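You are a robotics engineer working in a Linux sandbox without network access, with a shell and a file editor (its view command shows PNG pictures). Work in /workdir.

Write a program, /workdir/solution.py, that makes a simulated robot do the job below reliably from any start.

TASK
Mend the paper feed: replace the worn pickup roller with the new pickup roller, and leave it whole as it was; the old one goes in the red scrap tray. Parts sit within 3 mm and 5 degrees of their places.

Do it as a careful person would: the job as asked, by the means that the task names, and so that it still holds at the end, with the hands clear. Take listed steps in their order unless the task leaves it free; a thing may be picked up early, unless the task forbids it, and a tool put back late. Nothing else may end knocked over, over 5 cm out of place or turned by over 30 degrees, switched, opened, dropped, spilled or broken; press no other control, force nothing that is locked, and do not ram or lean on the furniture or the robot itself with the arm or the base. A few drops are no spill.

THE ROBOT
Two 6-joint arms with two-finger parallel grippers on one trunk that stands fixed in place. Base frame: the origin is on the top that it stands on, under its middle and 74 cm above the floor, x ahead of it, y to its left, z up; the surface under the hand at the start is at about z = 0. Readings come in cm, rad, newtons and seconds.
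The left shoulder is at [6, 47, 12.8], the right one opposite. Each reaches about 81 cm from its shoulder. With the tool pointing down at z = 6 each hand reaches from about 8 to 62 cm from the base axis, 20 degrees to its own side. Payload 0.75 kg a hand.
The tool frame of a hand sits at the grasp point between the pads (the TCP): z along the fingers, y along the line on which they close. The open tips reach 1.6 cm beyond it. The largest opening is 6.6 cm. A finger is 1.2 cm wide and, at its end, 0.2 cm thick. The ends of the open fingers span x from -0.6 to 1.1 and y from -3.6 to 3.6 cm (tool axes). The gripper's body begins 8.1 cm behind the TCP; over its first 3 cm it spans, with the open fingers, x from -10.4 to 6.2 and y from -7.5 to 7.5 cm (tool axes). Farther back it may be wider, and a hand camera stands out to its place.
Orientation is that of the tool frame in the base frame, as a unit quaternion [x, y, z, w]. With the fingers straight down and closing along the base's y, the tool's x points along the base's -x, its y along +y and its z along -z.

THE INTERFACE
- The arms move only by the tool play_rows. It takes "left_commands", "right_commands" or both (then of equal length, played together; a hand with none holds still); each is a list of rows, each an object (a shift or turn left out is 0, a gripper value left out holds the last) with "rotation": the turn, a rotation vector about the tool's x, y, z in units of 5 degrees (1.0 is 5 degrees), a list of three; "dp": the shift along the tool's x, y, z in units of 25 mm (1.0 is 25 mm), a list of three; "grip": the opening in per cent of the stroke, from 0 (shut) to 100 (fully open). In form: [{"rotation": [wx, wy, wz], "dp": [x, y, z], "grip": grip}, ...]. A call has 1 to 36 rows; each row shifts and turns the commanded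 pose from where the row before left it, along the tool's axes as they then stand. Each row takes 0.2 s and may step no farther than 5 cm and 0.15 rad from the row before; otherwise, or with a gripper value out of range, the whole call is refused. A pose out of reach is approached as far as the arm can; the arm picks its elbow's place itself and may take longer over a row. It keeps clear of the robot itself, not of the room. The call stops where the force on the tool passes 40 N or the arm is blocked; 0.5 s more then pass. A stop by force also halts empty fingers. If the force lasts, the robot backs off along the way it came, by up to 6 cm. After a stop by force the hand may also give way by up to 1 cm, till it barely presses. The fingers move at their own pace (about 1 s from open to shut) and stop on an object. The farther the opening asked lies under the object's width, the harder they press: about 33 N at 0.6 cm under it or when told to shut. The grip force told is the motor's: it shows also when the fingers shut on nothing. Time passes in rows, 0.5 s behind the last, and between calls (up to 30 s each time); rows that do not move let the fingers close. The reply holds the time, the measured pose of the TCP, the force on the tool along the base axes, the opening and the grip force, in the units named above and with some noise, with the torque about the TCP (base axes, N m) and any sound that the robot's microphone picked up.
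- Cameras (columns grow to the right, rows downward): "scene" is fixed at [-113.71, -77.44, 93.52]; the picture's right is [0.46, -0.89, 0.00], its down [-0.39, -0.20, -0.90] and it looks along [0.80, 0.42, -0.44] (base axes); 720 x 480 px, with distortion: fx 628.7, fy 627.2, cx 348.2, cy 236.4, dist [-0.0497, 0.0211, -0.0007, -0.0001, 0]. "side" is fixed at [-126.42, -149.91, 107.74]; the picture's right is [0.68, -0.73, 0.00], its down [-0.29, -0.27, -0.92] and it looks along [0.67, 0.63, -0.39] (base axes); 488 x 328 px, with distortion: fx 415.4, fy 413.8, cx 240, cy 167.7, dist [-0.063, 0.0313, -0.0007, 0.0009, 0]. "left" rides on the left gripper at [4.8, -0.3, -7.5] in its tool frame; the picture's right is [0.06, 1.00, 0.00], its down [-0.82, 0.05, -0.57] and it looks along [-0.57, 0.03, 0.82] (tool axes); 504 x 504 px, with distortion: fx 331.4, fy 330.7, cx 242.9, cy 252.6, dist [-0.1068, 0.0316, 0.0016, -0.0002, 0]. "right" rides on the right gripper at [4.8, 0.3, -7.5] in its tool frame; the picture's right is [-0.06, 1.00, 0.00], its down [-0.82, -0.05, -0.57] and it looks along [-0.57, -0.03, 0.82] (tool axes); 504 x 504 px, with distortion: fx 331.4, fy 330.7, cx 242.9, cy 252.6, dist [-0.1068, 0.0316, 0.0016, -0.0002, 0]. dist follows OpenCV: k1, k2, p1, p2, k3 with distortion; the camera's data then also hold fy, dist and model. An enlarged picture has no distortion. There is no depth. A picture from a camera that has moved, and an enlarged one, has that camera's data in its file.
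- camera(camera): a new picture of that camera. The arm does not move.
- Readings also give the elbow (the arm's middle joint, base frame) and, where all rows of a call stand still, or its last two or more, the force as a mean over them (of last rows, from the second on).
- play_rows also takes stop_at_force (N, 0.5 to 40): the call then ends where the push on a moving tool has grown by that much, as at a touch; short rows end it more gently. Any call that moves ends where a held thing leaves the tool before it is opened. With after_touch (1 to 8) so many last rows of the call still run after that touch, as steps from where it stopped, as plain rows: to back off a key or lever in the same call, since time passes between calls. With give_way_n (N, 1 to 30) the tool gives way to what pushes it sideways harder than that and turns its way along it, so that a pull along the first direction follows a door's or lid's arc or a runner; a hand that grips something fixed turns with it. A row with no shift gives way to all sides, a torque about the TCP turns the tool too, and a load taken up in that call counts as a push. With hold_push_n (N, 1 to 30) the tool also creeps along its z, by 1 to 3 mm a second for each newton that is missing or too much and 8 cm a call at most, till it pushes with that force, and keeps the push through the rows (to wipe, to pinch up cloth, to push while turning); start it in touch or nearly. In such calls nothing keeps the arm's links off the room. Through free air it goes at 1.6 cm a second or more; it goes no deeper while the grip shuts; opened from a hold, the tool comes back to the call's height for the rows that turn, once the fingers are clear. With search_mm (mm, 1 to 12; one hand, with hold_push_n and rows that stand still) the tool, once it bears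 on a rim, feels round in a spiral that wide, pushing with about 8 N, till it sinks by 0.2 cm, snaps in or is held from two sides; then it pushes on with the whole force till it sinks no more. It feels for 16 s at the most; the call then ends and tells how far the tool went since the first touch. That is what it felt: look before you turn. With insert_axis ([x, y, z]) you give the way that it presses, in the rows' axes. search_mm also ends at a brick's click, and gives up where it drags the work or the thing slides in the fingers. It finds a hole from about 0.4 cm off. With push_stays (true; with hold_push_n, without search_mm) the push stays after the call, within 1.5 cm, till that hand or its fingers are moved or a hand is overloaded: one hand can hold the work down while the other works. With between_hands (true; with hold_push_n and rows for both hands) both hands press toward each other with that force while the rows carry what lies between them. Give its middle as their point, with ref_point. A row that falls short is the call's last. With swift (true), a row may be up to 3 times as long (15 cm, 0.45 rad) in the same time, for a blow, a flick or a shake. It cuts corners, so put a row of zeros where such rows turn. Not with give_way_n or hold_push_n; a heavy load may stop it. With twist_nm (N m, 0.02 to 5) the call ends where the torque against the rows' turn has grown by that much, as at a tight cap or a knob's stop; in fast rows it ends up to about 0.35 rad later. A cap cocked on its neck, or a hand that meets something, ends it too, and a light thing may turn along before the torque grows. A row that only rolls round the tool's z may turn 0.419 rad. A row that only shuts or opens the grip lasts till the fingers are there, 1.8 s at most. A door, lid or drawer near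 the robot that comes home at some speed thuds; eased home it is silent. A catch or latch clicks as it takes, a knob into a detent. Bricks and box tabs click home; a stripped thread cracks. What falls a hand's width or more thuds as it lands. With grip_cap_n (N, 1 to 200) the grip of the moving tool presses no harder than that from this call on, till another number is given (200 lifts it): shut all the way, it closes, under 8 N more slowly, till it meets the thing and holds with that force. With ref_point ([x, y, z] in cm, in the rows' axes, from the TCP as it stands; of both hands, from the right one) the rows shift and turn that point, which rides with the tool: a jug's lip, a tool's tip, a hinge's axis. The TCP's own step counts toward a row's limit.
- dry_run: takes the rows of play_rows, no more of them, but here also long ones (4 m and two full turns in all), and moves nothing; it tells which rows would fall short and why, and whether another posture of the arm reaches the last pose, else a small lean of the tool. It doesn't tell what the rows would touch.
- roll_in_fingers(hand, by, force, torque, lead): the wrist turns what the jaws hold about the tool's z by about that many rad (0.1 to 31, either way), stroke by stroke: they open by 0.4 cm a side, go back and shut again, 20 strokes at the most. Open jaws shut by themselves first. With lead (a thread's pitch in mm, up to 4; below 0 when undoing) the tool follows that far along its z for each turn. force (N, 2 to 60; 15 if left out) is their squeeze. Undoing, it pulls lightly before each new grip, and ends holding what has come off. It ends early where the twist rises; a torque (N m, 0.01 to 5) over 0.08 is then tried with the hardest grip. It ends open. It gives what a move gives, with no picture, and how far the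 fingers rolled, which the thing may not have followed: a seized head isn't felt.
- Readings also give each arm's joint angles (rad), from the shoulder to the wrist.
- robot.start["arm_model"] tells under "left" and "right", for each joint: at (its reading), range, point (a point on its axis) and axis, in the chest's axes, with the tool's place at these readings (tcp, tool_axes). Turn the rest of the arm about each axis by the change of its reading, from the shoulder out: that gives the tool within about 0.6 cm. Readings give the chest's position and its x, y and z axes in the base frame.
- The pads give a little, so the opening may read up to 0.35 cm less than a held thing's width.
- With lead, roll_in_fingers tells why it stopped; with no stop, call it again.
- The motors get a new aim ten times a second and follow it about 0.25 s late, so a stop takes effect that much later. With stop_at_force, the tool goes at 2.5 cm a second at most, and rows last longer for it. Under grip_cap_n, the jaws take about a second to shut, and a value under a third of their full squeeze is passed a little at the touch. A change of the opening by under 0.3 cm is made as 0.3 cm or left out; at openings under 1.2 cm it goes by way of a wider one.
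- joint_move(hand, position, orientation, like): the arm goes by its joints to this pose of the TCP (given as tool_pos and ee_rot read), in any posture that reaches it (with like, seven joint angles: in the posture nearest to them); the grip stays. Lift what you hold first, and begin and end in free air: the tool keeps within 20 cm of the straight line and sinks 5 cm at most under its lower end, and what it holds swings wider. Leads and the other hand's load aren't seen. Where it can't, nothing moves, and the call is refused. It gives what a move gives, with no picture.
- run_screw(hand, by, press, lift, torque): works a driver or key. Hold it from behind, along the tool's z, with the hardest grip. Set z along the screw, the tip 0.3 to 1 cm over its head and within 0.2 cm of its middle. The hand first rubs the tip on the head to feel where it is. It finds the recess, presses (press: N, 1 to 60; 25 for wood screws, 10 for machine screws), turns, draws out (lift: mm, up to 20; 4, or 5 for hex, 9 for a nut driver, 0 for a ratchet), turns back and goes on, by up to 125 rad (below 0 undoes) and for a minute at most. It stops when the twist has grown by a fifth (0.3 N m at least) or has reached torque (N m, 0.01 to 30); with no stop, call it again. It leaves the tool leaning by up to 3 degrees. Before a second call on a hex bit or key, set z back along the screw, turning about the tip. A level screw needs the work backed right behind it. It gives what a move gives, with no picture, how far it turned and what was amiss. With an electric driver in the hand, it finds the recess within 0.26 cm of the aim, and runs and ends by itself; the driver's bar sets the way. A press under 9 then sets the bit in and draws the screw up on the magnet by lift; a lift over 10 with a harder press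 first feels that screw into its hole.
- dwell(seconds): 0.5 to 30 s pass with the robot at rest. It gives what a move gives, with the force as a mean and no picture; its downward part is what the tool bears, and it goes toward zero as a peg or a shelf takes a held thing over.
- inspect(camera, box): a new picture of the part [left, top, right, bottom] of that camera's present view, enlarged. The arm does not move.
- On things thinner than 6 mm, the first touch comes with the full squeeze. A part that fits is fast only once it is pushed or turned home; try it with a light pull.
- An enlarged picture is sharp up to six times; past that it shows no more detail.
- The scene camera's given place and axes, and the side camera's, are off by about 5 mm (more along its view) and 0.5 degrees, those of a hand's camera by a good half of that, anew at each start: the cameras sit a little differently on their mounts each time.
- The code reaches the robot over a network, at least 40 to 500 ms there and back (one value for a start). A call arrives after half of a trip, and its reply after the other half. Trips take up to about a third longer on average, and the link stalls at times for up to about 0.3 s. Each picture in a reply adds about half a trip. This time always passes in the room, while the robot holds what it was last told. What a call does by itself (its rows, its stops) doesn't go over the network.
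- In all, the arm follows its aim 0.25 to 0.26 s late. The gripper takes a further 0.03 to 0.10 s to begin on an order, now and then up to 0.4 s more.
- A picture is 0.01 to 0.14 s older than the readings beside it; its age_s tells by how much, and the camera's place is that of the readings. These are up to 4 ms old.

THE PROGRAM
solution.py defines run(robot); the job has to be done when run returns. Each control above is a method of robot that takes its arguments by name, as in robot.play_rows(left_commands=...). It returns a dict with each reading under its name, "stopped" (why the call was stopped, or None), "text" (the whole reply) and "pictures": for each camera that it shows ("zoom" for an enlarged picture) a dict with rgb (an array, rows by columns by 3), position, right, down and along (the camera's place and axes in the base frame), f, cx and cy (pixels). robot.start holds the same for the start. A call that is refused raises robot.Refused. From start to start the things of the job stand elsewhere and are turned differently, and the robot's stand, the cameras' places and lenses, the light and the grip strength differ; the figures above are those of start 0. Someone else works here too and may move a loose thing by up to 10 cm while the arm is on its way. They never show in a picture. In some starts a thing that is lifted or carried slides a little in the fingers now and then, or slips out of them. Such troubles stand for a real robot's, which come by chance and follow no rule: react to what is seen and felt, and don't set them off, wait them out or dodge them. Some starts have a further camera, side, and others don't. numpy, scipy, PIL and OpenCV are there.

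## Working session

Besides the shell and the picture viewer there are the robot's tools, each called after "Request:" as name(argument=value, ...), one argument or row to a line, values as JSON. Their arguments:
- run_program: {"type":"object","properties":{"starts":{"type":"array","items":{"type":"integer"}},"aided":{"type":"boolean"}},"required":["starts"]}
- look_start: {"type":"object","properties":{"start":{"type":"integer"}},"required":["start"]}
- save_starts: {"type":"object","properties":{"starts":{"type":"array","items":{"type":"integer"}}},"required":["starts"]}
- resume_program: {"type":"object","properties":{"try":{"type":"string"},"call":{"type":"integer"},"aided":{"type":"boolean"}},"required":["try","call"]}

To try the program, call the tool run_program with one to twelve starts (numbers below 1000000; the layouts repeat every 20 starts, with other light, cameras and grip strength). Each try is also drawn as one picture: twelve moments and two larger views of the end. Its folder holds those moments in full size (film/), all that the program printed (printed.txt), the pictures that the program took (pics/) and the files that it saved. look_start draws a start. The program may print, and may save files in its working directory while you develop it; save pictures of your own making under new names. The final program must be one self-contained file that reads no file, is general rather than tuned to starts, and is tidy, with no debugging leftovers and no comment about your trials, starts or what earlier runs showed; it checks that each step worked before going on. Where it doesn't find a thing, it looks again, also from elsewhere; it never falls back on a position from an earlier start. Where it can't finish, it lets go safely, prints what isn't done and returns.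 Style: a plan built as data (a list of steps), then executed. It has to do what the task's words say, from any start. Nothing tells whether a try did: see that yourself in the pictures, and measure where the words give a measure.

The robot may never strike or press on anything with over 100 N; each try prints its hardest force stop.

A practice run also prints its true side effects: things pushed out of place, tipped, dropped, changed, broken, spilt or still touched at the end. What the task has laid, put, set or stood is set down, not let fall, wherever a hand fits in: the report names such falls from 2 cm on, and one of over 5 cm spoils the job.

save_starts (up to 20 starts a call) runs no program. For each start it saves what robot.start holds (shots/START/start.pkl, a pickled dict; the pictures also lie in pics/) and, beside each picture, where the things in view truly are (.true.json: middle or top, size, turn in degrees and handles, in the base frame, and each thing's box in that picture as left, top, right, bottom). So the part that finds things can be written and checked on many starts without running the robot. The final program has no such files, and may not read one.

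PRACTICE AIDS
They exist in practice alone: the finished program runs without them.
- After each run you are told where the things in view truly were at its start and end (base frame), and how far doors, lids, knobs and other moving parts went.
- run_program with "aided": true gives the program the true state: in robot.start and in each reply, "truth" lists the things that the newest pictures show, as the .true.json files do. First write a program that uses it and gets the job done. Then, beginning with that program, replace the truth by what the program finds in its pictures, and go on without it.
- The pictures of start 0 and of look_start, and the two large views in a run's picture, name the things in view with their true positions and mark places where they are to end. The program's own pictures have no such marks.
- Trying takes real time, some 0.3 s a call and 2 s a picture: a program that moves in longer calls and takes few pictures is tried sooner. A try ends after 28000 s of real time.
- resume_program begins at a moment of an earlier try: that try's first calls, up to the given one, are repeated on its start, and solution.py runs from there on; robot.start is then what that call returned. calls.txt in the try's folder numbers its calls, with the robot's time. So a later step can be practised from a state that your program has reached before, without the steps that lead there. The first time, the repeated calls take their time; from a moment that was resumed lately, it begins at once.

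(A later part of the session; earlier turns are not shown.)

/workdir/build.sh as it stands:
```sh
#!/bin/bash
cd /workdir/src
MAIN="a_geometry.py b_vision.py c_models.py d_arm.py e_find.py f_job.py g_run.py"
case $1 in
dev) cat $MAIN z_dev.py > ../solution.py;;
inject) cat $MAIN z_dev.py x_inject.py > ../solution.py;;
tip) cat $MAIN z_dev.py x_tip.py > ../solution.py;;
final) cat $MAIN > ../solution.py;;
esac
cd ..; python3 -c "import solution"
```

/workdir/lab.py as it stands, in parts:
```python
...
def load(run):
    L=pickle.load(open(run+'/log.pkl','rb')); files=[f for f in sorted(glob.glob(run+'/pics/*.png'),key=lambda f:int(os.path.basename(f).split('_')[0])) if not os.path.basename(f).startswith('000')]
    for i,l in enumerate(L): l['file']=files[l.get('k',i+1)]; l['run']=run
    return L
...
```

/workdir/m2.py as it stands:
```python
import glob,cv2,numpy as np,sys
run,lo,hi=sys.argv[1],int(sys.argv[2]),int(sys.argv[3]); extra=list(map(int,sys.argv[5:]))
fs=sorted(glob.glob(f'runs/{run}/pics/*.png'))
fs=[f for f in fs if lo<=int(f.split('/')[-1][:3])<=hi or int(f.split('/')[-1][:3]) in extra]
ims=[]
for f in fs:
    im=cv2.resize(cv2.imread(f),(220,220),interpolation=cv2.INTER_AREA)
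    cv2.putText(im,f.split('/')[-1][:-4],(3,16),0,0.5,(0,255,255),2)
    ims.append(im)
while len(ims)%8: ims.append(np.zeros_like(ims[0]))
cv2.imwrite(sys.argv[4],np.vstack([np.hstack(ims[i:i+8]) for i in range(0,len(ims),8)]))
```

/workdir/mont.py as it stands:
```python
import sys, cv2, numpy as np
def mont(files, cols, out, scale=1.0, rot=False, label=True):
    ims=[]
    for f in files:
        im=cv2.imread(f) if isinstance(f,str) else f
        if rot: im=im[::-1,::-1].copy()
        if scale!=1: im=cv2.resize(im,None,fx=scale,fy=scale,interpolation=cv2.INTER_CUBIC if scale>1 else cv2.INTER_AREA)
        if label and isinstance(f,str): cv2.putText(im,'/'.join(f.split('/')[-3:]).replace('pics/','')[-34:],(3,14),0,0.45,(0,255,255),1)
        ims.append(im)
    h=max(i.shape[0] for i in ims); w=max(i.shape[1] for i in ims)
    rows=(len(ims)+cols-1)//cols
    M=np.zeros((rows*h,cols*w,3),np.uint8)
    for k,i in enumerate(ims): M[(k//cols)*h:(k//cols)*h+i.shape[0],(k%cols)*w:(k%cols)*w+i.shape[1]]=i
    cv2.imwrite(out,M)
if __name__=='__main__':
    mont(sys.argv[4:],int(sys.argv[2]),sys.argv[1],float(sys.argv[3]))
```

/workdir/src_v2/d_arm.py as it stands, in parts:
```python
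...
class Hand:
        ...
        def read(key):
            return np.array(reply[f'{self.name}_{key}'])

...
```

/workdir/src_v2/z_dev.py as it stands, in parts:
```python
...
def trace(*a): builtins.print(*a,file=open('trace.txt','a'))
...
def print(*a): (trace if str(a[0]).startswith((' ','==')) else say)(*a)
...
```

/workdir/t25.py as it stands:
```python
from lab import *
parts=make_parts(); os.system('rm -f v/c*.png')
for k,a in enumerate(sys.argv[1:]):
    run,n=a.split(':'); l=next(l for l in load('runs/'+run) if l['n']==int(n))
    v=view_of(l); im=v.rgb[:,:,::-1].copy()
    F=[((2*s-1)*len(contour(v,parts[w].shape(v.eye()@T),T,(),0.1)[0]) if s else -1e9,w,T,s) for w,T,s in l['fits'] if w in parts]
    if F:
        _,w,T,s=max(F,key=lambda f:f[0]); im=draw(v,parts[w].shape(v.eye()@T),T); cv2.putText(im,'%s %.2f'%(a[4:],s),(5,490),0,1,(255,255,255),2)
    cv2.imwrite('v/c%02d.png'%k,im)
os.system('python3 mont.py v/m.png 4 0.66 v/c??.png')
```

```bash
cd /workdir && cp solution_v2.py solution.py; grep -n "#8[6-9] \|#9[0-9] \|#10[0-9] \|grasp" runs/028_start100012/trace.txt | sed -n 5,32p | cut -c1-190; grep "#17[6-9] \|#18[0-4] " runs/028_start100806/trace.txt | cut -c1-200; python3 t25.py 028_start100012:92 028_start100806:181 028_start100907:103 028_start101109:218
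```

```text
141:  #86 110.5 r n1 [-0.01  0.26  6.89]  lag [ 0.01 -0.05  0.39] F [1.1 0.8 2.9] w 4.42   
142:  #87 111.4 r n1 [-0.01  0.24  6.17]  lag [ 0.   -0.07  0.36] F [0.4 0.7 3.2] w 4.42   
143:  #88 112.4 r n1 [0.08 0.24 5.47]  lag [ 0.07 -0.09  0.33] F [1.7 2.4 1.7] w 4.42   
144:  #89 113.8 r n1 [-0.03  0.17  5.27]  lag [-0.04 -0.16  0.13] F [-0.3  0.9  3.7] w 2.91   
146:  #90 116.9 r n12 [ 0.06 -0.07 12.11] part [ 0.02 -0.32  9.54] lag [ 0.2  -0.5  -0.97] F [ 0.1 -0.4 -3.8] w 2.85   
147:  #91 117.8 r n1 [ 0.07 -0.06 12.54] part [ 0.03 -0.3   9.97] lag [ 0.22 -0.49 -1.02] F [ 1.  -0.1 -4.7] w 2.85   
148:  #92 fit worn roller share 0.09 moved [-0.08 -0.12  0.19] [-0.   -0.01 -0.  ] world [ 18.99 -14.77  11.86] tilt 1.7 head 61 n 248 true [19.0, -14.4, 10.1] tilt 1 yaw -101.0
149:     grasp [-0.14  0.03  4.07] [1.69 0.77] True tilt 0.3
151:  #93 120.4 r n2 [ 0.02  0.09 13.9 ] part [-0.08  0.14  9.84] lag [ 0.18 -0.35 -0.89] F [-0.1  0.1 -4.2] w 2.85   
154:  #94 123.2 r n10 [-0.63 17.65 14.74] part [-0.68 17.61 10.67] lag [ 0.31 -0.32 -0.32] F [ -2.1 -11.1  -3. ] w 2.85   
157:  #96 125.6 r n4 [-1.09 17.45  8.85] part [-1.15 17.41  4.79] lag [ 0.26 -0.13 -0.21] F [1.1 3.1 0.9] w 2.85   
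160:  #98 fit worn roller share 0.83 moved [-0.06  0.01 -0.08] [0.01 0.2  0.  ] world [17.37  3.02  6.41] tilt 0.8 head 95 n 300 true [17.9, 3.1, 6.3] tilt 1 yaw -102.0
161:     grasp [-0.16  0.08  4.15] [1.7  0.57] True tilt 0.8
163:  #99 128.6 r n1 [-1.22 17.75  8.4 ] part [-1.32 17.78  4.25] lag [ 0.23 -0.13  0.16] F [1.1 0.9 2.3] w 2.85   
164:  #100 129.5 r n1 [-1.23 17.83  7.66] part [-1.34 17.86  3.51] lag [ 0.25 -0.18  0.12] F [0.3 0.6 2.1] w 2.85   
165:  #101 130.4 r n1 [-1.21 17.91  6.9 ] part [-1.32 17.94  2.75] lag [ 0.3  -0.18  0.06] F [-0.3  1.4  2.3] w 2.85   
166:  #102 131.3 r n1 [-1.36 17.99  6.23] part [-1.49 18.03  2.08] lag [ 0.19 -0.14  0.09] F [0.2 1.  1.9] w 2.85   
167:  #103 132.2 r n1 [-1.36 17.99  5.62] part [-1.49 18.04  1.47] lag [ 0.14 -0.12  0.11] F [0.3 1.8 1.5] w 2.85   
169:  #104 133.1 r n1 [-1.36 17.97  5.42] part [-1.49 18.02  1.27] lag [ 0.13 -0.14  0.11] F [-0.7  1.   2. ] w 2.85   
170:  #105 134.1 r n1 [-1.37 17.89  5.09] part [-1.5  17.94  0.94] lag [ 0.13 -0.22 -0.02] F [-0.2  0.7  1.8] w 2.85   
171:  #106 135.0 r n1 [-1.38 17.95  4.97] part [-1.51 18.    0.82] lag [ 0.12 -0.16  0.06] F [-1.   0.5  1.5] w 2.85   
172:  #107 135.9 r n1 [-1.38 17.97  4.74] part [-1.5  18.01  0.59] lag [ 0.11 -0.14  0.03] F [ 0.3 -0.6  2.4] w 2.85   
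173:  #108 136.8 r n1 [-1.36 17.95  4.64] part [-1.49 18.    0.49] lag [ 0.13 -0.16  0.13] F [0.4 2.4 5.9] w 2.85   
174:  #109 137.7 r n1 [-1.36 18.    4.63] part [-1.49 18.06  0.48] lag [ 0.13 -0.11  0.32] F [ 0.   3.1 10.5] w 2.85   
208:     grasp [0.2  0.05 2.71] [ 0.37 -0.17] True tilt 1.8
214:     grasp [0.27 0.1  2.71] [ 0.41 -0.05] True tilt 1.0
245:     grasp [0.27 0.08 2.64] [ 0.46 -0.19] True tilt 1.1
286:     grasp [0.17 0.06 1.67] [ 0.18 -0.05] True tilt 1.1
  #176 219.9 l n2 [-2.53 25.61  8.89]  lag [-0.17  0.19 -0.64] F [ 0.5 -0.5 -4.1] w 4.29   
  #177 225.4 l n23 [-4.47 39.3  25.89]  lag [ 0.09 -0.09 -0.11] F [ 3.8 -1.9  1.1] w 4.29   
  #178 226.3 r n1 [ -4.2  -30.69  25.7 ]  lag [-0.22 -0.25 -0.3 ] F [-1.4 -0.7 -1.9] w 4.78   
  #179 230.2 r n15 [-11.17  -4.89   8.61]  lag [ 0.03 -0.24  0.26] F [-0.5 -2.2  0.9] w 4.78   
  #180 fit new roller share 1.00 moved [ 0.04 -0.    0.11] [-0.16 -0.31 -0.  ] world [17.05 -7.62  1.81] tilt 0.3 head 153 n 362 true [16.7, -6.9, 1.7] tilt 1 yaw 49.0
  #181 fit new roller share 0.00 moved [0. 0. 0.] [-0.  0.  0.] world [17.05 -7.62  1.81] tilt 0.3 head 153 n 362 true [15.1, -3.1, 1.7] tilt 0 yaw 52.0
  #182 fit new roller share 1.00 moved [-0.    0.12  0.01] [0.07 0.06 0.  ] world [15.1  -3.    1.71] tilt 0.1 head -53 n 362 true [15.1, -3.1, 1.7] tilt 0 yaw 52.0
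  #183 fit new roller share 0.92 moved [-0.   -0.04  0.08] [-0.14 -0.1   0.  ] world [15.09 -3.03  1.79] tilt 0.1 head 123 n 362 true [15.1, -3.1, 1.7] tilt 0 yaw 52.0
  #184 232.7 r n1 [-11.17  -4.89   8.57]  lag [ 0.03 -0.23  0.22] F [-0.4 -1.5  1.8] w 4.78   
```

View /workdir/v/m.png

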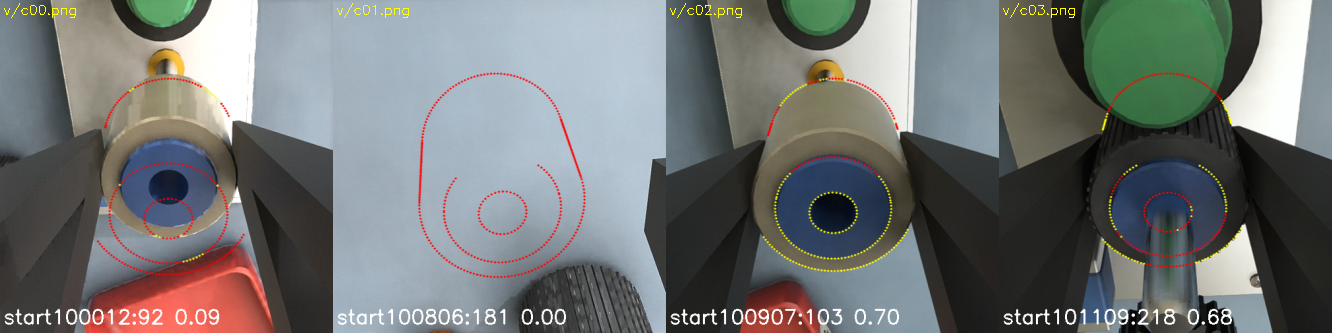

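```bash
cd /workdir && ./build.sh final && cp solution.py solution_v3.py && rm -rf src_v3 && cp -r src src_v3 && diff solution_v2.py solution.py; python3 -m pyflakes solution.py 2>&1 | head -5; grep -n "open(\|pickle\|truth\|start [0-9]" solution.py
```

```text
420c420
<     top: tuple              # the colour, height and area of the patch by which it is found when upright
---
>     top: tuple              # the possible colours, height and area of the patch by which it is found when upright
486c486
<                     top=('blue', 3.4, 2.8), body=(colour, 1.27, 3.24), where=where, reversible=True,
---
>                     top=(['blue'], 3.4, 2.8), body=(colour, 1.27, 3.24), where=where, reversible=True,
493c493
<                   top=('orange', 0.8, 2.8), body=('orange', 0.45, 0.7), where='shaft'),
---
>                   top=(['orange'], 0.8, 2.8), body=('orange', 0.45, 0.7), where='shaft'),
496c496
<                   top=('cream', 0.7, 11), body=('cream', 1.3, 0.6), where='shaft',
---
>                   top=(['cream', 'sheen'], 0.7, 11), body=('cream', 1.3, 0.6), where='shaft',
860,861c860,861
<     'red': lambda light, blue, green: (blue < -0.6) & (green < -0.42),
<     'orange': lambda light, blue, green: (blue < -0.85) & (green > -0.4),
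---
>     'red': lambda light, blue, green: (blue < -0.7) & (green < 0.4 * blue + 0.05),
>     'orange': lambda light, blue, green: (blue < -0.85) & (green > 0.4 * blue + 0.05),
864a865
>     'sheen': lambda light, blue, green: between(blue, -0.85, -0.12) & (green > -0.25) & (light > 0.7) | (light > GLARE),
906c907
<         marks = [(colour, apply(place, part.waist) + circle(0.25, part.radius - 0.1))]
---
>         marks = [([colour], apply(place, part.waist) + circle(0.25, part.radius - 0.1))]
908c909
<         marks = [(colour, apply(place, circle(radius, height)))]
---
>         marks = [([colour], apply(place, circle(radius, height)))]
911c912,913
<     return all(sample(view, colour, apply(inv(view.eye()), points)).sum() > 0 for colour, points in marks)
---
>     return all(any(sample(view, colour, apply(inv(view.eye()), points)).sum() > 0 for colour in colours)
>                for colours, points in marks)
1142c1144
<                 colour, height, area = part.top
---
>                 colours, height, area = part.top
1144c1146
<                     colour, area = part.body[0], 2.5 * part.radius * part.span
---
>                     colours, area = part.body[:1], 2.5 * part.radius * part.span
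1146,1149c1148,1153
<                 points = [point for point in patches(view, colour, level + height, area)
<                           if self.is_free(point, part) and (not level or self.support(point - height * UP) == 'feed')]
<                 for point in sorted(points, key=lambda point: self.away(part, point))[:4]:
<                     yield part.settled(way, point - height * UP)
---
>                 for colour in colours:
>                     spots = [point - height * UP for point in patches(view, colour, level + height, area)
>                              if self.is_free(point, part)]
>                     spots = [spot for spot in spots if not level or self.support(spot) == 'feed']
>                     for spot in sorted(spots, key=lambda spot: self.away(part, spot))[:4]:
>                         yield part.settled(way, spot)
python3.13: No module named pyflakes
```

Request:
run_program(
  starts=[200012,201113,202214,203315,204416,205517,206618,207719,208810,209911,210100,211201],
)

```text
start 200012: the program ran to its end; ended at 412 s after 279 calls; force stops 0; side effects: none; picture: runs/030_start200012/film.png
truly, at the start (base frame, cm): brake roller middle [19.0, -17.6, 4.4], turned -90.0 degrees; new pickup roller middle [27.0, -8.6, 1.7], turned -77.0 degrees; feed gear middle [19.0, -14.4, 6.9], turned -90.0 degrees; green shaft clip middle [19.0, -17.5, 6.9], turned -90.0 degrees; orange shaft clip middle [19.0, -14.4, 8.5], turned -90.0 degrees; worn pickup roller middle [19.0, -14.4, 4.4], turned -90.0 degrees; red scrap tray top [17.6, 3.3, 0.4], turned -68.0 degrees; box of gel pens middle [53.0, 41.0, 1.3], turned -82.0 degrees; ream of copy paper middle [50.8, -67.3, 7.5], turned 2.0 degrees; leaflet middle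 [43.8, -9.6, 13.3], turned -85.0 degrees; ream of copy paper middle [51.0, -67.0, 2.5], turned -2.0 degrees
truly, at the end (base frame, cm): brake roller middle [19.0, -17.6, 4.4], turned -90.0 degrees; new pickup roller middle [19.0, -14.4, 4.4], turned 12.0 degrees; feed gear middle [19.0, -14.4, 6.9], turned -91.0 degrees; green shaft clip middle [19.0, -17.5, 6.9], turned -90.0 degrees; orange shaft clip middle [19.0, -14.4, 8.5], turned -90.0 degrees; worn pickup roller middle [17.8, 2.7, 2.1], turned -92.0 degrees; red scrap tray top [17.6, 3.3, 0.4], turned -68.0 degrees; leaflet middle [43.8, -9.6, 13.3], turned -85.0 degrees; box of gel pens middle [53.0, 41.0, 1.3], turned -82.0 degrees; scrap tray middle [17.6, 3.3, 1.2], turned -68.0 degrees; ream of copy paper middle [50.8, -67.3, 7.5], turned 2.0 degrees
The paper feed is mended.

start 201113: the program ran to its end; ended at 314 s after 277 calls; force stops 0; side effects: none; picture: runs/030_start201113/film.png
truly, at the start (base frame, cm): brake roller middle [19.0, -17.6, 4.4], turned -90.0 degrees; new pickup roller middle [28.6, -22.9, 1.7], turned 37.0 degrees; feed gear middle [19.0, -14.4, 6.9], turned -90.0 degrees; green shaft clip middle [19.0, -17.6, 6.9], turned -90.0 degrees; orange shaft clip middle [19.0, -14.4, 8.5], turned -90.0 degrees; worn pickup roller middle [19.0, -14.4, 4.4], turned -90.0 degrees; red scrap tray top [13.8, 7.6, 0.4], turned -66.0 degrees; ream of copy paper middle [50.8, -67.3, 7.5], turned 2.0 degrees; box of gel pens middle [53.0, 41.0, 1.3], turned -82.0 degrees; ream of copy paper middle [51.0, -67.0, 2.5], turned -2.0 degrees; leaflet middle [44.1, -16.1, 13.3], turned -89.0 degrees
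truly, at the end (base frame, cm): brake roller middle [19.0, -17.6, 4.4], turned -90.0 degrees; new pickup roller middle [19.0, -14.4, 4.4], turned 53.0 degrees; feed gear middle [19.0, -14.4, 6.9], turned -90.0 degrees; green shaft clip middle [19.0, -17.6, 6.9], turned -90.0 degrees; orange shaft clip middle [19.0, -14.4, 8.5], turned -91.0 degrees; worn pickup roller middle [13.8, 7.5, 2.1], turned -90.0 degrees; red scrap tray top [13.8, 7.6, 0.4], turned -66.0 degrees; leaflet middle [44.1, -16.1, 13.3], turned -89.0 degrees; box of gel pens middle [53.0, 41.0, 1.3], turned -82.0 degrees; scrap tray middle [13.8, 7.6, 1.2], turned -66.0 degrees
The paper feed is mended.

start 202214: the program ran to its end; ended at 394 s after 324 calls; force stops 0; side effects: none; picture: runs/030_start202214/film.png
truly, at the start (base frame, cm): brake roller middle [29.0, -2.6, 4.4], turned -90.0 degrees; new pickup roller middle [15.4, -14.4, 1.7], turned 112.0 degrees; feed gear middle [29.0, 0.6, 6.9], turned -90.0 degrees; green shaft clip middle [29.0, -2.6, 6.9], turned -90.0 degrees; orange shaft clip middle [29.0, 0.6, 8.5], turned -90.0 degrees; worn pickup roller middle [29.0, 0.6, 4.4], turned -90.0 degrees; red scrap tray top [15.2, 0.2, 0.4], turned 113.0 degrees; leaflet middle [57.7, 14.0, 13.3], turned -102.0 degrees; scrap tray middle [15.2, 0.2, 1.2], turned 113.0 degrees
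truly, at the end (base frame, cm): brake roller middle [29.0, -2.6, 4.4], turned -90.0 degrees; new pickup roller middle [29.0, 0.6, 4.4], turned 112.0 degrees; feed gear middle [29.0, 0.6, 6.9], turned -89.0 degrees; green shaft clip middle [29.0, -2.6, 6.9], turned -90.0 degrees; orange shaft clip middle [29.0, 0.6, 8.5], turned -90.0 degrees; worn pickup roller middle [15.0, 0.4, 2.1], turned -86.0 degrees; red scrap tray top [15.2, 0.1, 0.4], turned 113.0 degrees; leaflet middle [57.7, 14.0, 13.3], turned -102.0 degrees; ream of copy paper middle [60.8, -52.3, 7.5], turned 2.0 degrees; scrap tray middle [15.2, 0.1, 1.2], turned 113.0 degrees
The paper feed is mended.

start 203315: the program ran to its end; ended at 196 s after 135 calls; force stops 0; side effects: none; picture: runs/030_start203315/film.png
truly, at the start (base frame, cm): brake roller middle [34.0, -7.6, 4.4], turned -90.0 degrees; new pickup roller middle [26.3, -18.3, 1.7], turned -35.0 degrees; feed gear middle [34.0, -4.4, 6.9], turned -90.0 degrees; green shaft clip middle [34.0, -7.6, 6.9], turned -90.0 degrees; orange shaft clip middle [34.0, -4.4, 8.5], turned -90.0 degrees; worn pickup roller middle [34.0, -4.4, 4.4], turned -90.0 degrees; red scrap tray top [28.9, 16.6, 0.4], turned -72.0 degrees; scrap tray middle [28.9, 16.6, 1.2], turned -72.0 degrees; leaflet middle [56.9, 5.5, 13.3], turned -79.0 degrees
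truly, at the end (base frame, cm): brake roller middle [34.0, -7.6, 4.4], turned -90.0 degrees; new pickup roller middle [26.3, -18.3, 1.7], turned -35.0 degrees; feed gear middle [14.3, -3.4, 0.8], turned -112.0 degrees; green shaft clip middle [34.0, -7.6, 6.9], turned -90.0 degrees; orange shaft clip middle [14.3, -3.8, 2.3], turned -113.0 degrees; worn pickup roller middle [34.0, -4.4, 4.4], turned -100.0 degrees; red scrap tray top [28.9, 16.6, 0.4], turned -72.0 degrees; scrap tray middle [28.9, 16.6, 1.2], turned -72.0 degrees
take the clip off: the clip is not where it was
take the gear off: the fingers missed the gear
take the gear off: the fingers missed the gear
take the gear off: the fingers missed the gear
take the gear off: the fingers missed the gear
take the gear off: the fingers missed the gear
Not done: take the gear off; put the worn roller in the scrap tray; fit the new roller; put the gear back; put the clip back and press it home; take the hands away.

start 204416: the program ran to its end; ended at 435 s after 345 calls; force stops 0; side effects: none; picture: runs/030_start204416/film.png
truly, at the start (base frame, cm): brake roller middle [29.0, -7.6, 4.4], turned -90.0 degrees; new pickup roller middle [24.7, -22.4, 1.7], turned -139.0 degrees; feed gear middle [29.0, -4.4, 6.9], turned -90.0 degrees; green shaft clip middle [29.0, -7.6, 6.9], turned -90.0 degrees; orange shaft clip middle [29.0, -4.4, 8.5], turned -90.0 degrees; worn pickup roller middle [29.0, -4.4, 4.4], turned -90.0 degrees; red scrap tray top [23.8, 17.4, 0.4], turned -89.0 degrees; scrap tray middle [23.8, 17.4, 1.2], turned -89.0 degrees; leaflet middle [55.1, 2.8, 13.3], turned -92.0 degrees
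truly, at the end (base frame, cm): brake roller middle [29.0, -7.6, 4.4], turned -90.0 degrees; new pickup roller middle [29.0, -4.4, 4.4], turned -139.0 degrees; feed gear middle [29.0, -4.4, 6.9], turned -76.0 degrees; green shaft clip middle [29.0, -7.6, 6.9], turned -90.0 degrees; orange shaft clip middle [29.0, -4.4, 8.5], turned -91.0 degrees; worn pickup roller middle [23.7, 17.9, 2.1], turned -91.0 degrees; red scrap tray top [23.7, 17.6, 0.4], turned -89.0 degrees; scrap tray middle [23.7, 17.6, 1.2], turned -89.0 degrees
The paper feed is mended.

start 205517: the program ran to its end; ended at 346 s after 341 calls; force stops 0; side effects: none; picture: runs/030_start205517/film.png
truly, at the start (base frame, cm): brake roller middle [29.0, -12.6, 4.4], turned -90.0 degrees; new pickup roller middle [17.4, -18.8, 1.7], turned -111.0 degrees; feed gear middle [29.0, -9.4, 6.9], turned -90.0 degrees; green shaft clip middle [29.0, -12.6, 6.9], turned -90.0 degrees; orange shaft clip middle [29.0, -9.4, 8.5], turned -90.0 degrees; worn pickup roller middle [29.0, -9.4, 4.4], turned -90.0 degrees; red scrap tray top [34.5, 10.9, 0.4], turned -79.0 degrees; scrap tray middle [34.5, 10.9, 1.2], turned -79.0 degrees; leaflet middle [54.1, -15.9, 13.3], turned -94.0 degrees
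truly, at the end (base frame, cm): brake roller middle [29.0, -12.6, 4.4], turned -90.0 degrees; new pickup roller middle [29.0, -9.4, 4.4], turned -111.0 degrees; feed gear middle [29.0, -9.4, 6.9], turned -102.0 degrees; green shaft clip middle [29.0, -12.6, 6.9], turned -90.0 degrees; orange shaft clip middle [29.0, -9.4, 8.5], turned -90.0 degrees; worn pickup roller middle [34.5, 11.5, 2.1], turned -124.0 degrees; red scrap tray top [34.5, 10.9, 0.4], turned -79.0 degrees; scrap tray middle [34.5, 10.9, 1.2], turned -79.0 degrees; leaflet middle [54.1, -15.9, 13.3], turned -94.0 degrees
The paper feed is mended.

start 206618: the program ran to its end; ended at 361 s after 300 calls; force stops 0; side effects: none; picture: runs/030_start206618/film.png
truly, at the start (base frame, cm): brake roller middle [34.0, -2.6, 4.4], turned -90.0 degrees; new pickup roller middle [27.8, 5.8, 1.7], turned 88.0 degrees; feed gear middle [34.0, 0.6, 6.9], turned -90.0 degrees; green shaft clip middle [34.0, -2.6, 6.9], turned -90.0 degrees; orange shaft clip middle [34.0, 0.6, 8.5], turned -90.0 degrees; worn pickup roller middle [34.0, 0.6, 4.4], turned -90.0 degrees; red scrap tray top [33.4, 18.3, 0.4], turned -100.0 degrees; leaflet middle [53.1, -11.9, 13.3], turned -95.0 degrees; scrap tray middle [33.4, 18.3, 1.2], turned -100.0 degrees
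truly, at the end (base frame, cm): brake roller middle [34.0, -2.6, 4.4], turned -90.0 degrees; new pickup roller middle [34.0, 0.6, 4.4], turned 28.0 degrees; feed gear middle [34.0, 0.6, 6.9], turned -90.0 degrees; green shaft clip middle [34.0, -2.6, 6.9], turned -90.0 degrees; orange shaft clip middle [34.0, 0.6, 8.5], turned -85.0 degrees; worn pickup roller middle [33.7, 19.1, 2.1], turned -87.0 degrees; red scrap tray top [33.4, 18.3, 0.4], turned -100.0 degrees; scrap tray middle [33.4, 18.3, 1.2], turned -100.0 degrees; leaflet middle [53.1, -11.9, 13.3], turned -95.0 degrees
The paper feed is mended.

start 207719: the program ran to its end; ended at 365 s after 344 calls; force stops 0; side effects: none; picture: runs/030_start207719/film.png
truly, at the start (base frame, cm): brake roller middle [34.0, 2.4, 4.4], turned -90.0 degrees; new pickup roller middle [30.7, -16.2, 1.7], turned 49.0 degrees; feed gear middle [34.0, 5.6, 6.9], turned -90.0 degrees; green shaft clip middle [34.0, 2.4, 6.9], turned -90.0 degrees; orange shaft clip middle [34.0, 5.6, 8.5], turned -90.0 degrees; worn pickup roller middle [34.0, 5.6, 4.4], turned -90.0 degrees; red scrap tray top [34.9, 29.9, 0.4], turned -123.0 degrees; scrap tray middle [34.9, 29.9, 1.2], turned -123.0 degrees; leaflet middle [61.3, 6.9, 13.3], turned -108.0 degrees
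truly, at the end (base frame, cm): brake roller middle [34.0, 2.4, 4.4], turned -90.0 degrees; new pickup roller middle [34.0, 5.6, 4.4], turned 49.0 degrees; feed gear middle [34.0, 5.6, 6.9], turned -90.0 degrees; green shaft clip middle [34.0, 2.4, 6.9], turned -90.0 degrees; orange shaft clip middle [34.0, 5.6, 8.5], turned -90.0 degrees; worn pickup roller middle [35.0, 30.1, 2.1], turned -88.0 degrees; red scrap tray top [34.9, 30.0, 0.4], turned -123.0 degrees; scrap tray middle [34.9, 30.0, 1.2], turned -123.0 degrees
The paper feed is mended.

start 208810: the program ran to its end; ended at 344 s after 318 calls; force stops 0; side effects: none; picture: runs/030_start208810/film.png
truly, at the start (base frame, cm): brake roller middle [24.0, -2.6, 4.4], turned -90.0 degrees; new pickup roller middle [30.9, -2.2, 1.7], turned 136.0 degrees; feed gear middle [24.0, 0.6, 6.9], turned -90.0 degrees; green shaft clip middle [24.0, -2.6, 6.9], turned -90.0 degrees; orange shaft clip middle [24.0, 0.6, 8.5], turned -90.0 degrees; worn pickup roller middle [24.0, 0.6, 4.4], turned -90.0 degrees; red scrap tray top [13.4, 21.8, 0.4], turned -105.0 degrees; leaflet middle [46.9, 9.5, 13.3], turned -97.0 degrees; scrap tray middle [13.4, 21.8, 1.2], turned -105.0 degrees
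truly, at the end (base frame, cm): brake roller middle [24.0, -2.6, 4.4], turned -90.0 degrees; new pickup roller middle [24.0, 0.6, 4.4], turned 135.0 degrees; feed gear middle [24.0, 0.6, 6.9], turned -119.0 degrees; green shaft clip middle [24.0, -2.6, 6.9], turned -90.0 degrees; orange shaft clip middle [24.0, 0.6, 8.5], turned -90.0 degrees; worn pickup roller middle [13.6, 21.9, 2.1], turned -88.0 degrees; red scrap tray top [13.4, 21.8, 0.4], turned -105.0 degrees; scrap tray middle [13.4, 21.8, 1.2], turned -105.0 degrees; leaflet middle [46.9, 9.5, 13.3], turned -97.0 degrees; ream of copy paper middle [55.8, -52.3, 7.5], turned 2.0 degrees; ream of copy paper middle [56.0, -52.0, 2.5], turned -2.0 degrees
put the gear back: the gear is not where it was
The paper feed is mended.

start 209911: the program ran to its end; ended at 269 s after 277 calls; force stops 0; side effects: none; picture: runs/030_start209911/film.png
truly, at the start (base frame, cm): brake roller middle [19.0, -17.6, 4.4], turned -90.0 degrees; new pickup roller middle [12.2, -31.8, 1.7], turned -113.0 degrees; feed gear middle [19.0, -14.4, 6.9], turned -90.0 degrees; green shaft clip middle [19.0, -17.6, 6.9], turned -90.0 degrees; orange shaft clip middle [19.0, -14.4, 8.5], turned -90.0 degrees; worn pickup roller middle [19.0, -14.4, 4.4], turned -90.0 degrees; red scrap tray top [18.8, 5.8, 0.4], turned -77.0 degrees; box of gel pens middle [53.0, 41.0, 1.3], turned -82.0 degrees; ream of copy paper middle [50.8, -67.3, 7.5], turned 2.0 degrees; ream of copy paper middle [51.0, -67.0, 2.5], turned -2.0 degrees; leaflet middle [47.8, -6.5, 13.3], turned -80.0 degrees; box of label rolls middle [55.0, 80.0, 3.1], turned -97.0 degrees
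truly, at the end (base frame, cm): brake roller middle [19.0, -17.6, 4.4], turned -90.0 degrees; new pickup roller middle [19.0, -14.4, 4.4], turned -99.0 degrees; feed gear middle [19.0, -14.4, 6.9], turned -90.0 degrees; green shaft clip middle [19.0, -17.6, 6.9], turned -90.0 degrees; orange shaft clip middle [19.0, -14.4, 8.5], turned -91.0 degrees; worn pickup roller middle [18.7, 5.5, 2.1], turned -90.0 degrees; red scrap tray top [18.8, 5.9, 0.4], turned -77.0 degrees; box of gel pens middle [53.0, 41.0, 1.3], turned -82.0 degrees; scrap tray middle [18.8, 5.9, 1.2], turned -77.0 degrees; leaflet middle [47.8, -6.5, 13.3], turned -80.0 degrees; ream of copy paper middle [50.8, -67.3, 7.5], turned 2.0 degrees
The paper feed is mended.

start 210100: the program ran to its end; ended at 401 s after 340 calls; force stops 0; side effects: none; picture: runs/030_start210100/film.png
truly, at the start (base frame, cm): brake roller middle [29.0, -12.6, 4.4], turned -90.0 degrees; new pickup roller middle [13.5, -7.1, 1.7], turned 142.0 degrees; feed gear middle [29.0, -9.4, 6.9], turned -90.0 degrees; green shaft clip middle [29.0, -12.6, 6.9], turned -90.0 degrees; orange shaft clip middle [29.0, -9.4, 8.5], turned -90.0 degrees; worn pickup roller middle [29.0, -9.4, 4.4], turned -90.0 degrees; red scrap tray top [28.7, 12.8, 0.4], turned -77.0 degrees; scrap tray middle [28.7, 12.8, 1.2], turned -77.0 degrees; leaflet middle [55.6, -19.0, 13.3], turned -98.0 degrees; ream of copy paper middle [60.8, -62.3, 7.5], turned 2.0 degrees; ream of copy paper middle [61.0, -62.0, 2.5], turned -2.0 degrees
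truly, at the end (base frame, cm): brake roller middle [29.0, -12.6, 4.4], turned -90.0 degrees; new pickup roller middle [29.0, -9.4, 4.4], turned 143.0 degrees; feed gear middle [29.0, -9.4, 6.9], turned -90.0 degrees; green shaft clip middle [29.0, -12.6, 6.9], turned -90.0 degrees; orange shaft clip middle [29.0, -9.4, 8.5], turned -90.0 degrees; worn pickup roller middle [28.8, 13.4, 2.1], turned 90.0 degrees; red scrap tray top [28.6, 12.9, 0.4], turned -77.0 degrees; scrap tray middle [28.6, 12.9, 1.2], turned -77.0 degrees; leaflet middle [55.6, -19.0, 13.3], turned -98.0 degrees
The paper feed is mended.

start 211201: the program ran to its end; ended at 397 s after 387 calls; force stops 0; side effects: none; picture: runs/030_start211201/film.png
truly, at the start (base frame, cm): brake roller middle [34.0, 2.4, 4.4], turned -90.0 degrees; new pickup roller middle [25.2, -2.1, 1.7], turned 131.0 degrees; feed gear middle [34.0, 5.6, 6.9], turned -90.0 degrees; green shaft clip middle [34.0, 2.5, 6.9], turned -90.0 degrees; orange shaft clip middle [34.0, 5.6, 8.5], turned -90.0 degrees; worn pickup roller middle [34.0, 5.6, 4.4], turned -90.0 degrees; red scrap tray top [30.3, 27.2, 0.4], turned -63.0 degrees; scrap tray middle [30.3, 27.2, 1.2], turned -63.0 degrees; leaflet middle [58.4, 13.3, 13.3], turned -78.0 degrees
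truly, at the end (base frame, cm): brake roller middle [34.0, 2.4, 4.4], turned -90.0 degrees; new pickup roller middle [34.0, 5.6, 4.4], turned 148.0 degrees; feed gear middle [34.0, 5.6, 6.9], turned -90.0 degrees; green shaft clip middle [34.0, 2.5, 6.9], turned -90.0 degrees; orange shaft clip middle [34.0, 5.6, 8.5], turned -91.0 degrees; worn pickup roller middle [30.1, 27.6, 2.1], turned -90.0 degrees; red scrap tray top [30.2, 27.3, 0.4], turned -63.0 degrees; scrap tray middle [30.2, 27.3, 1.2], turned -63.0 degrees; leaflet middle [58.4, 13.3, 13.3], turned -78.0 degrees
The paper feed is mended.
```

```bash
cd /workdir && python3 m2.py 030_start203315 1 135 v/m.png; sed -n 18,75p runs/030_start203315/calls.txt | awk '{printf "%s:%s:%s  ",$1,$2,substr($4,1,4)}'; for f in runs/030_start203315/pics/0[1-6]*.json; do echo $f $(python3 -c "import json;j=json.load(open('$f'));print(j['position'],j['along'])"); done | cut -c28-
```

```text
18:39.8:play  19:40.0:came  20:42.1:play  21:45.9:play  22:46.2:came  23:47.5:play  24:48.5:play  25:49.5:play  26:50.6:play  27:51.6:play  28:53.0:play  29:54.7:play  30:55.8:play  31:56.1:insp  32:59.7:play  33:60.0:came  34:62.5:play  35:62.8:came  36:65.9:play  37:66.2:came  38:69.0:play  39:69.4:came  40:69.8:insp  41:71.8:play  42:73.0:play  43:74.0:play  44:75.0:play  45:76.0:play  46:77.0:play  47:78.1:play  48:79.1:play  49:80.4:play  50:82.2:play  51:83.2:play  52:83.5:came  53:84.1:insp  54:84.7:came  55:85.3:insp  56:86.8:play  57:90.1:play  58:91.1:play  59:92.5:play  60:92.8:came  61:94.6:insp  62:97.7:play  63:98.1:came  64:99.7:insp  65:102.3:play  66:105.7:play  67:106.0:came  68:107.6:play  69:108.8:play  70:109.7:play  71:110.7:play  72:111.7:play  73:112.9:play  74:114.5:play  75:115.8:play  14_right.json [20.98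, -13.01, 38.11] [0.5359, -0.0226, -0.844]
15_right.json [20.97, -13.02, 38.11] [0.5359, -0.0226, -0.844]
16_zoom.json [20.97, -13.03, 38.12] [0.5359, -0.0225, -0.844]
17_right.json [20.96, -13.03, 38.12] [0.5359, -0.0225, -0.844]
19_right.json [26.71, -11.81, 38.53] [0.5434, -0.0068, -0.8394]
22_right.json [7.35, -13.35, 38.33] [0.5369, -0.0337, -0.843]
25_right.json [28.83, -34.32, 38.0] [0.0234, 0.6148, -0.7883]
29_right.json [33.64, -9.21, 20.68] [0.0325, 0.6062, -0.7947]
39_zoom.json [33.62, -9.12, 19.11] [0.0228, 0.5853, -0.8105]
42_right.json [23.89, -8.11, 12.75] [0.0333, 0.5842, -0.811]
44_right.json [20.0, -16.04, 12.43] [0.0429, 0.5787, -0.8145]
47_right.json [19.84, -0.32, 13.23] [0.0339, 0.5845, -0.8107]
49_right.json [13.9, -8.16, 12.32] [0.0369, 0.5668, -0.823]
50_zoom.json [13.89, -8.16, 12.32] [0.0369, 0.5669, -0.8229]
65_right.json [13.67, -8.3, 13.9] [0.031, 0.5225, -0.852]
66_zoom.json [13.67, -8.3, 13.92] [0.031, 0.5224, -0.8521]
67_right.json [13.67, -8.29, 13.94] [0.0311, 0.5228, -0.8519]
68_zoom.json [13.67, -8.31, 13.93] [0.0312, 0.5235, -0.8515]
```

View /workdir/v/m.png

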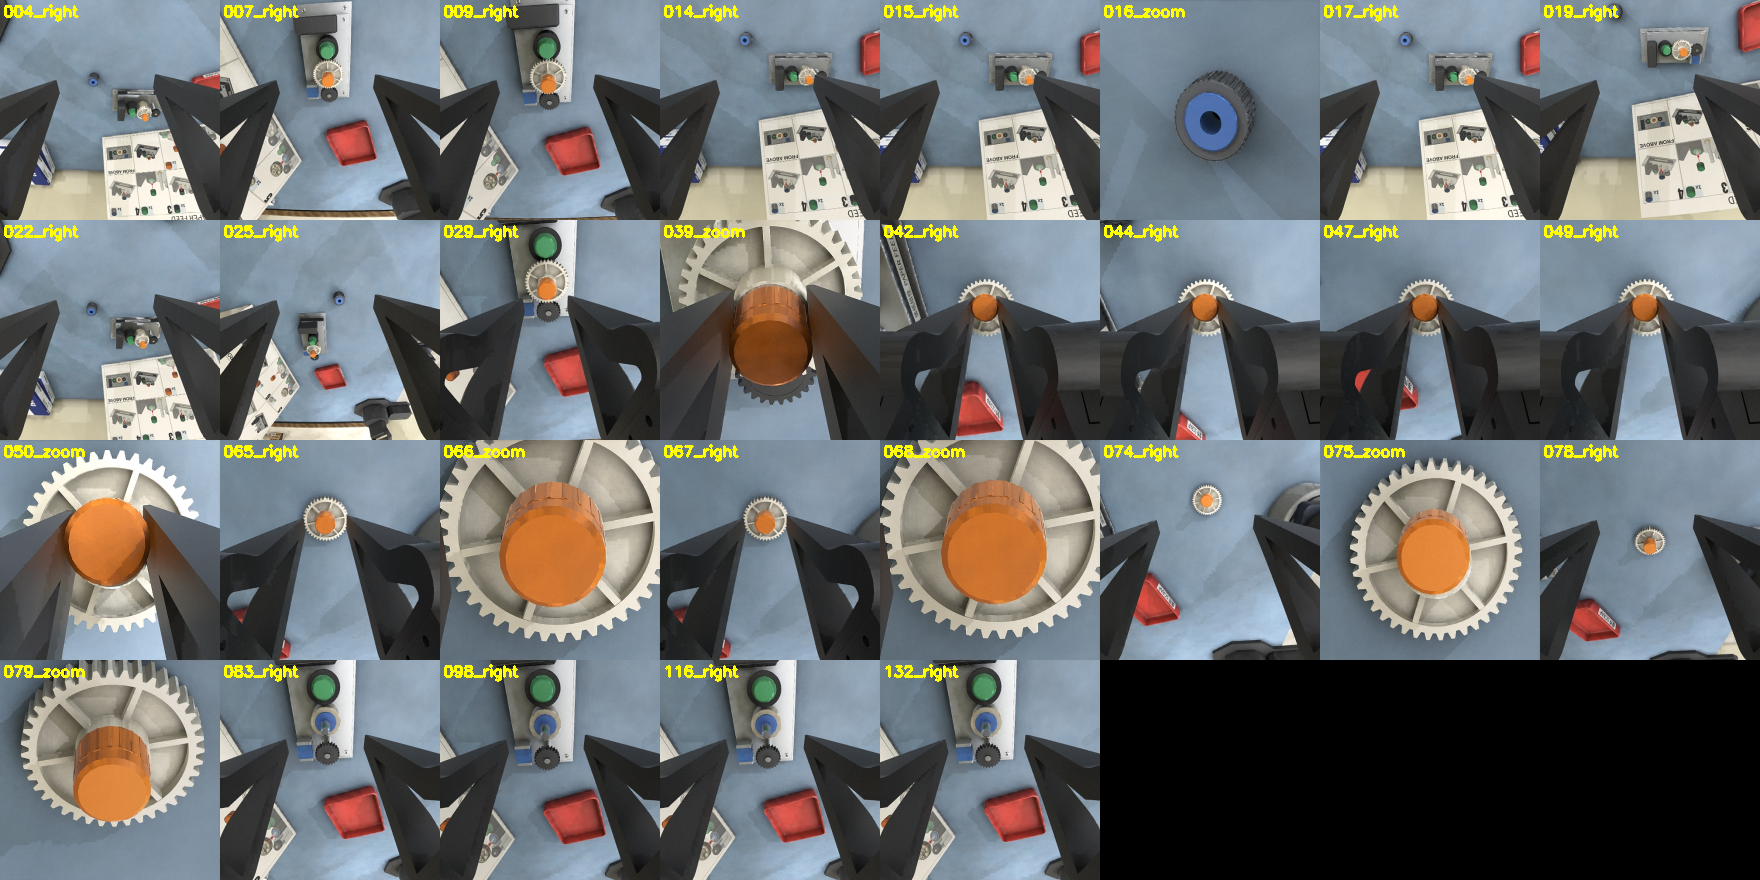

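```bash
cd /workdir && cat > t33.py <<'E'
import glob,re,sys,numpy as np
num=lambda s:[float(x) for x in re.findall(r'-?\d+\.?\d*',s)]
out={}
for run in sorted(glob.glob('runs/0*')):
    if int(run[5:8])<int(sys.argv[1]): continue
    try: T=open(run+'/trace.txt').read().split('\n')
    except: continue
    for title,name,aim in (('take the clip off','clip',8.1),('take the gear off','gear',6.2),('put the worn','worn',3.8)):
        i=next((i for i,t in enumerate(T) if t.startswith('======= '+title)),None)
        if i is None: continue
        j=next((j for j in range(i,len(T)) if T[j].startswith('     grasp')),None)
        if j is None: continue
        k=max(k for k in range(i,j) if T[k].startswith('  - rise_to'))
        z=lambda t:num(t.split('[')[1].split(']')[0])[2]-1.66-aim
        out.setdefault(name,[]).append((run[5:],z(T[k-2]),z(T[k-1]),num(T[j].split(']')[0])[2]-1.66))
for name,R in out.items():
    A=np.array([r[1:] for r in R]); print(name,len(A))
    for k,t in enumerate(('before shut - aim','after shut - aim','seen hold')): print('  ',t,np.percentile(A[:,k],[0,2,10,50,90,98,100]).round(2))
    if name=='clip': print([(r[0],*np.round(r[1:],2).tolist()) for r in sorted(R,key=lambda r:r[3])[:8]])
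E
python3 t33.py 15; ./build.sh dev
```

```text
clip 98
   before shut - aim [-0.27 -0.21 -0.07  0.03  0.09  0.11  0.12]
   after shut - aim [-0.32 -0.31 -0.21 -0.07  0.01  0.07  0.08]
   seen hold [-0.08 -0.    0.11  0.24  0.35  0.4   0.44]
[('016_start2701', -0.05, -0.31, -0.08), ('015_start404', -0.06, -0.26, -0.03), ('016_start2906', 0.0, -0.29, 0.0), ('024_start5001', -0.21, -0.32, 0.02), ('020_start4', -0.27, -0.31, 0.04), ('015_start303', -0.2, -0.23, 0.05), ('015_start101', -0.17, -0.27, 0.06), ('016_start2418', -0.23, -0.24, 0.06)]
gear 86
   before shut - aim [-0.3  -0.2  -0.09  0.02  0.1   0.12  0.12]
   after shut - aim [-0.35 -0.31 -0.22 -0.08  0.01  0.05  0.09]
   seen hold [-0.3  -0.26 -0.16 -0.03  0.08  0.13  0.14]
worn 87
   before shut - aim [-3.15 -3.13 -0.2   0.01  0.09  0.1   0.11]
   after shut - aim [-3.35 -3.19 -0.28 -0.1   0.02  0.06  0.06]
   seen hold [-0.95 -0.89  0.79  0.98  1.11  1.32  2.41]
```

Request:
run_program(
  starts=[203315],
  aided=true,
)

```text
start 203315: the program ran to its end; ended at 450 s after 353 calls; force stops 0; side effects: none; picture: runs/031_start203315/film.png
truly, at the start (base frame, cm): brake roller middle [34.0, -7.6, 4.4], turned -90.0 degrees; new pickup roller middle [26.3, -18.3, 1.7], turned -35.0 degrees; feed gear middle [34.0, -4.4, 6.9], turned -90.0 degrees; green shaft clip middle [34.0, -7.6, 6.9], turned -90.0 degrees; orange shaft clip middle [34.0, -4.4, 8.5], turned -90.0 degrees; worn pickup roller middle [34.0, -4.4, 4.4], turned -90.0 degrees; red scrap tray top [28.9, 16.6, 0.4], turned -72.0 degrees; scrap tray middle [28.9, 16.6, 1.2], turned -72.0 degrees; leaflet middle [56.9, 5.5, 13.3], turned -79.0 degrees
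truly, at the end (base frame, cm): brake roller middle [34.0, -7.6, 4.4], turned -90.0 degrees; new pickup roller middle [34.0, -4.4, 4.4], turned -34.0 degrees; feed gear middle [34.0, -4.4, 6.9], turned -102.0 degrees; green shaft clip middle [34.0, -7.6, 6.9], turned -90.0 degrees; orange shaft clip middle [34.0, -4.4, 8.5], turned -89.0 degrees; worn pickup roller middle [28.8, 17.0, 2.1], turned -91.0 degrees; red scrap tray top [28.9, 16.6, 0.4], turned -72.0 degrees; scrap tray middle [28.9, 16.6, 1.2], turned -72.0 degrees
#353 The paper feed is mended. 
#353 cpu 28.479808321
```

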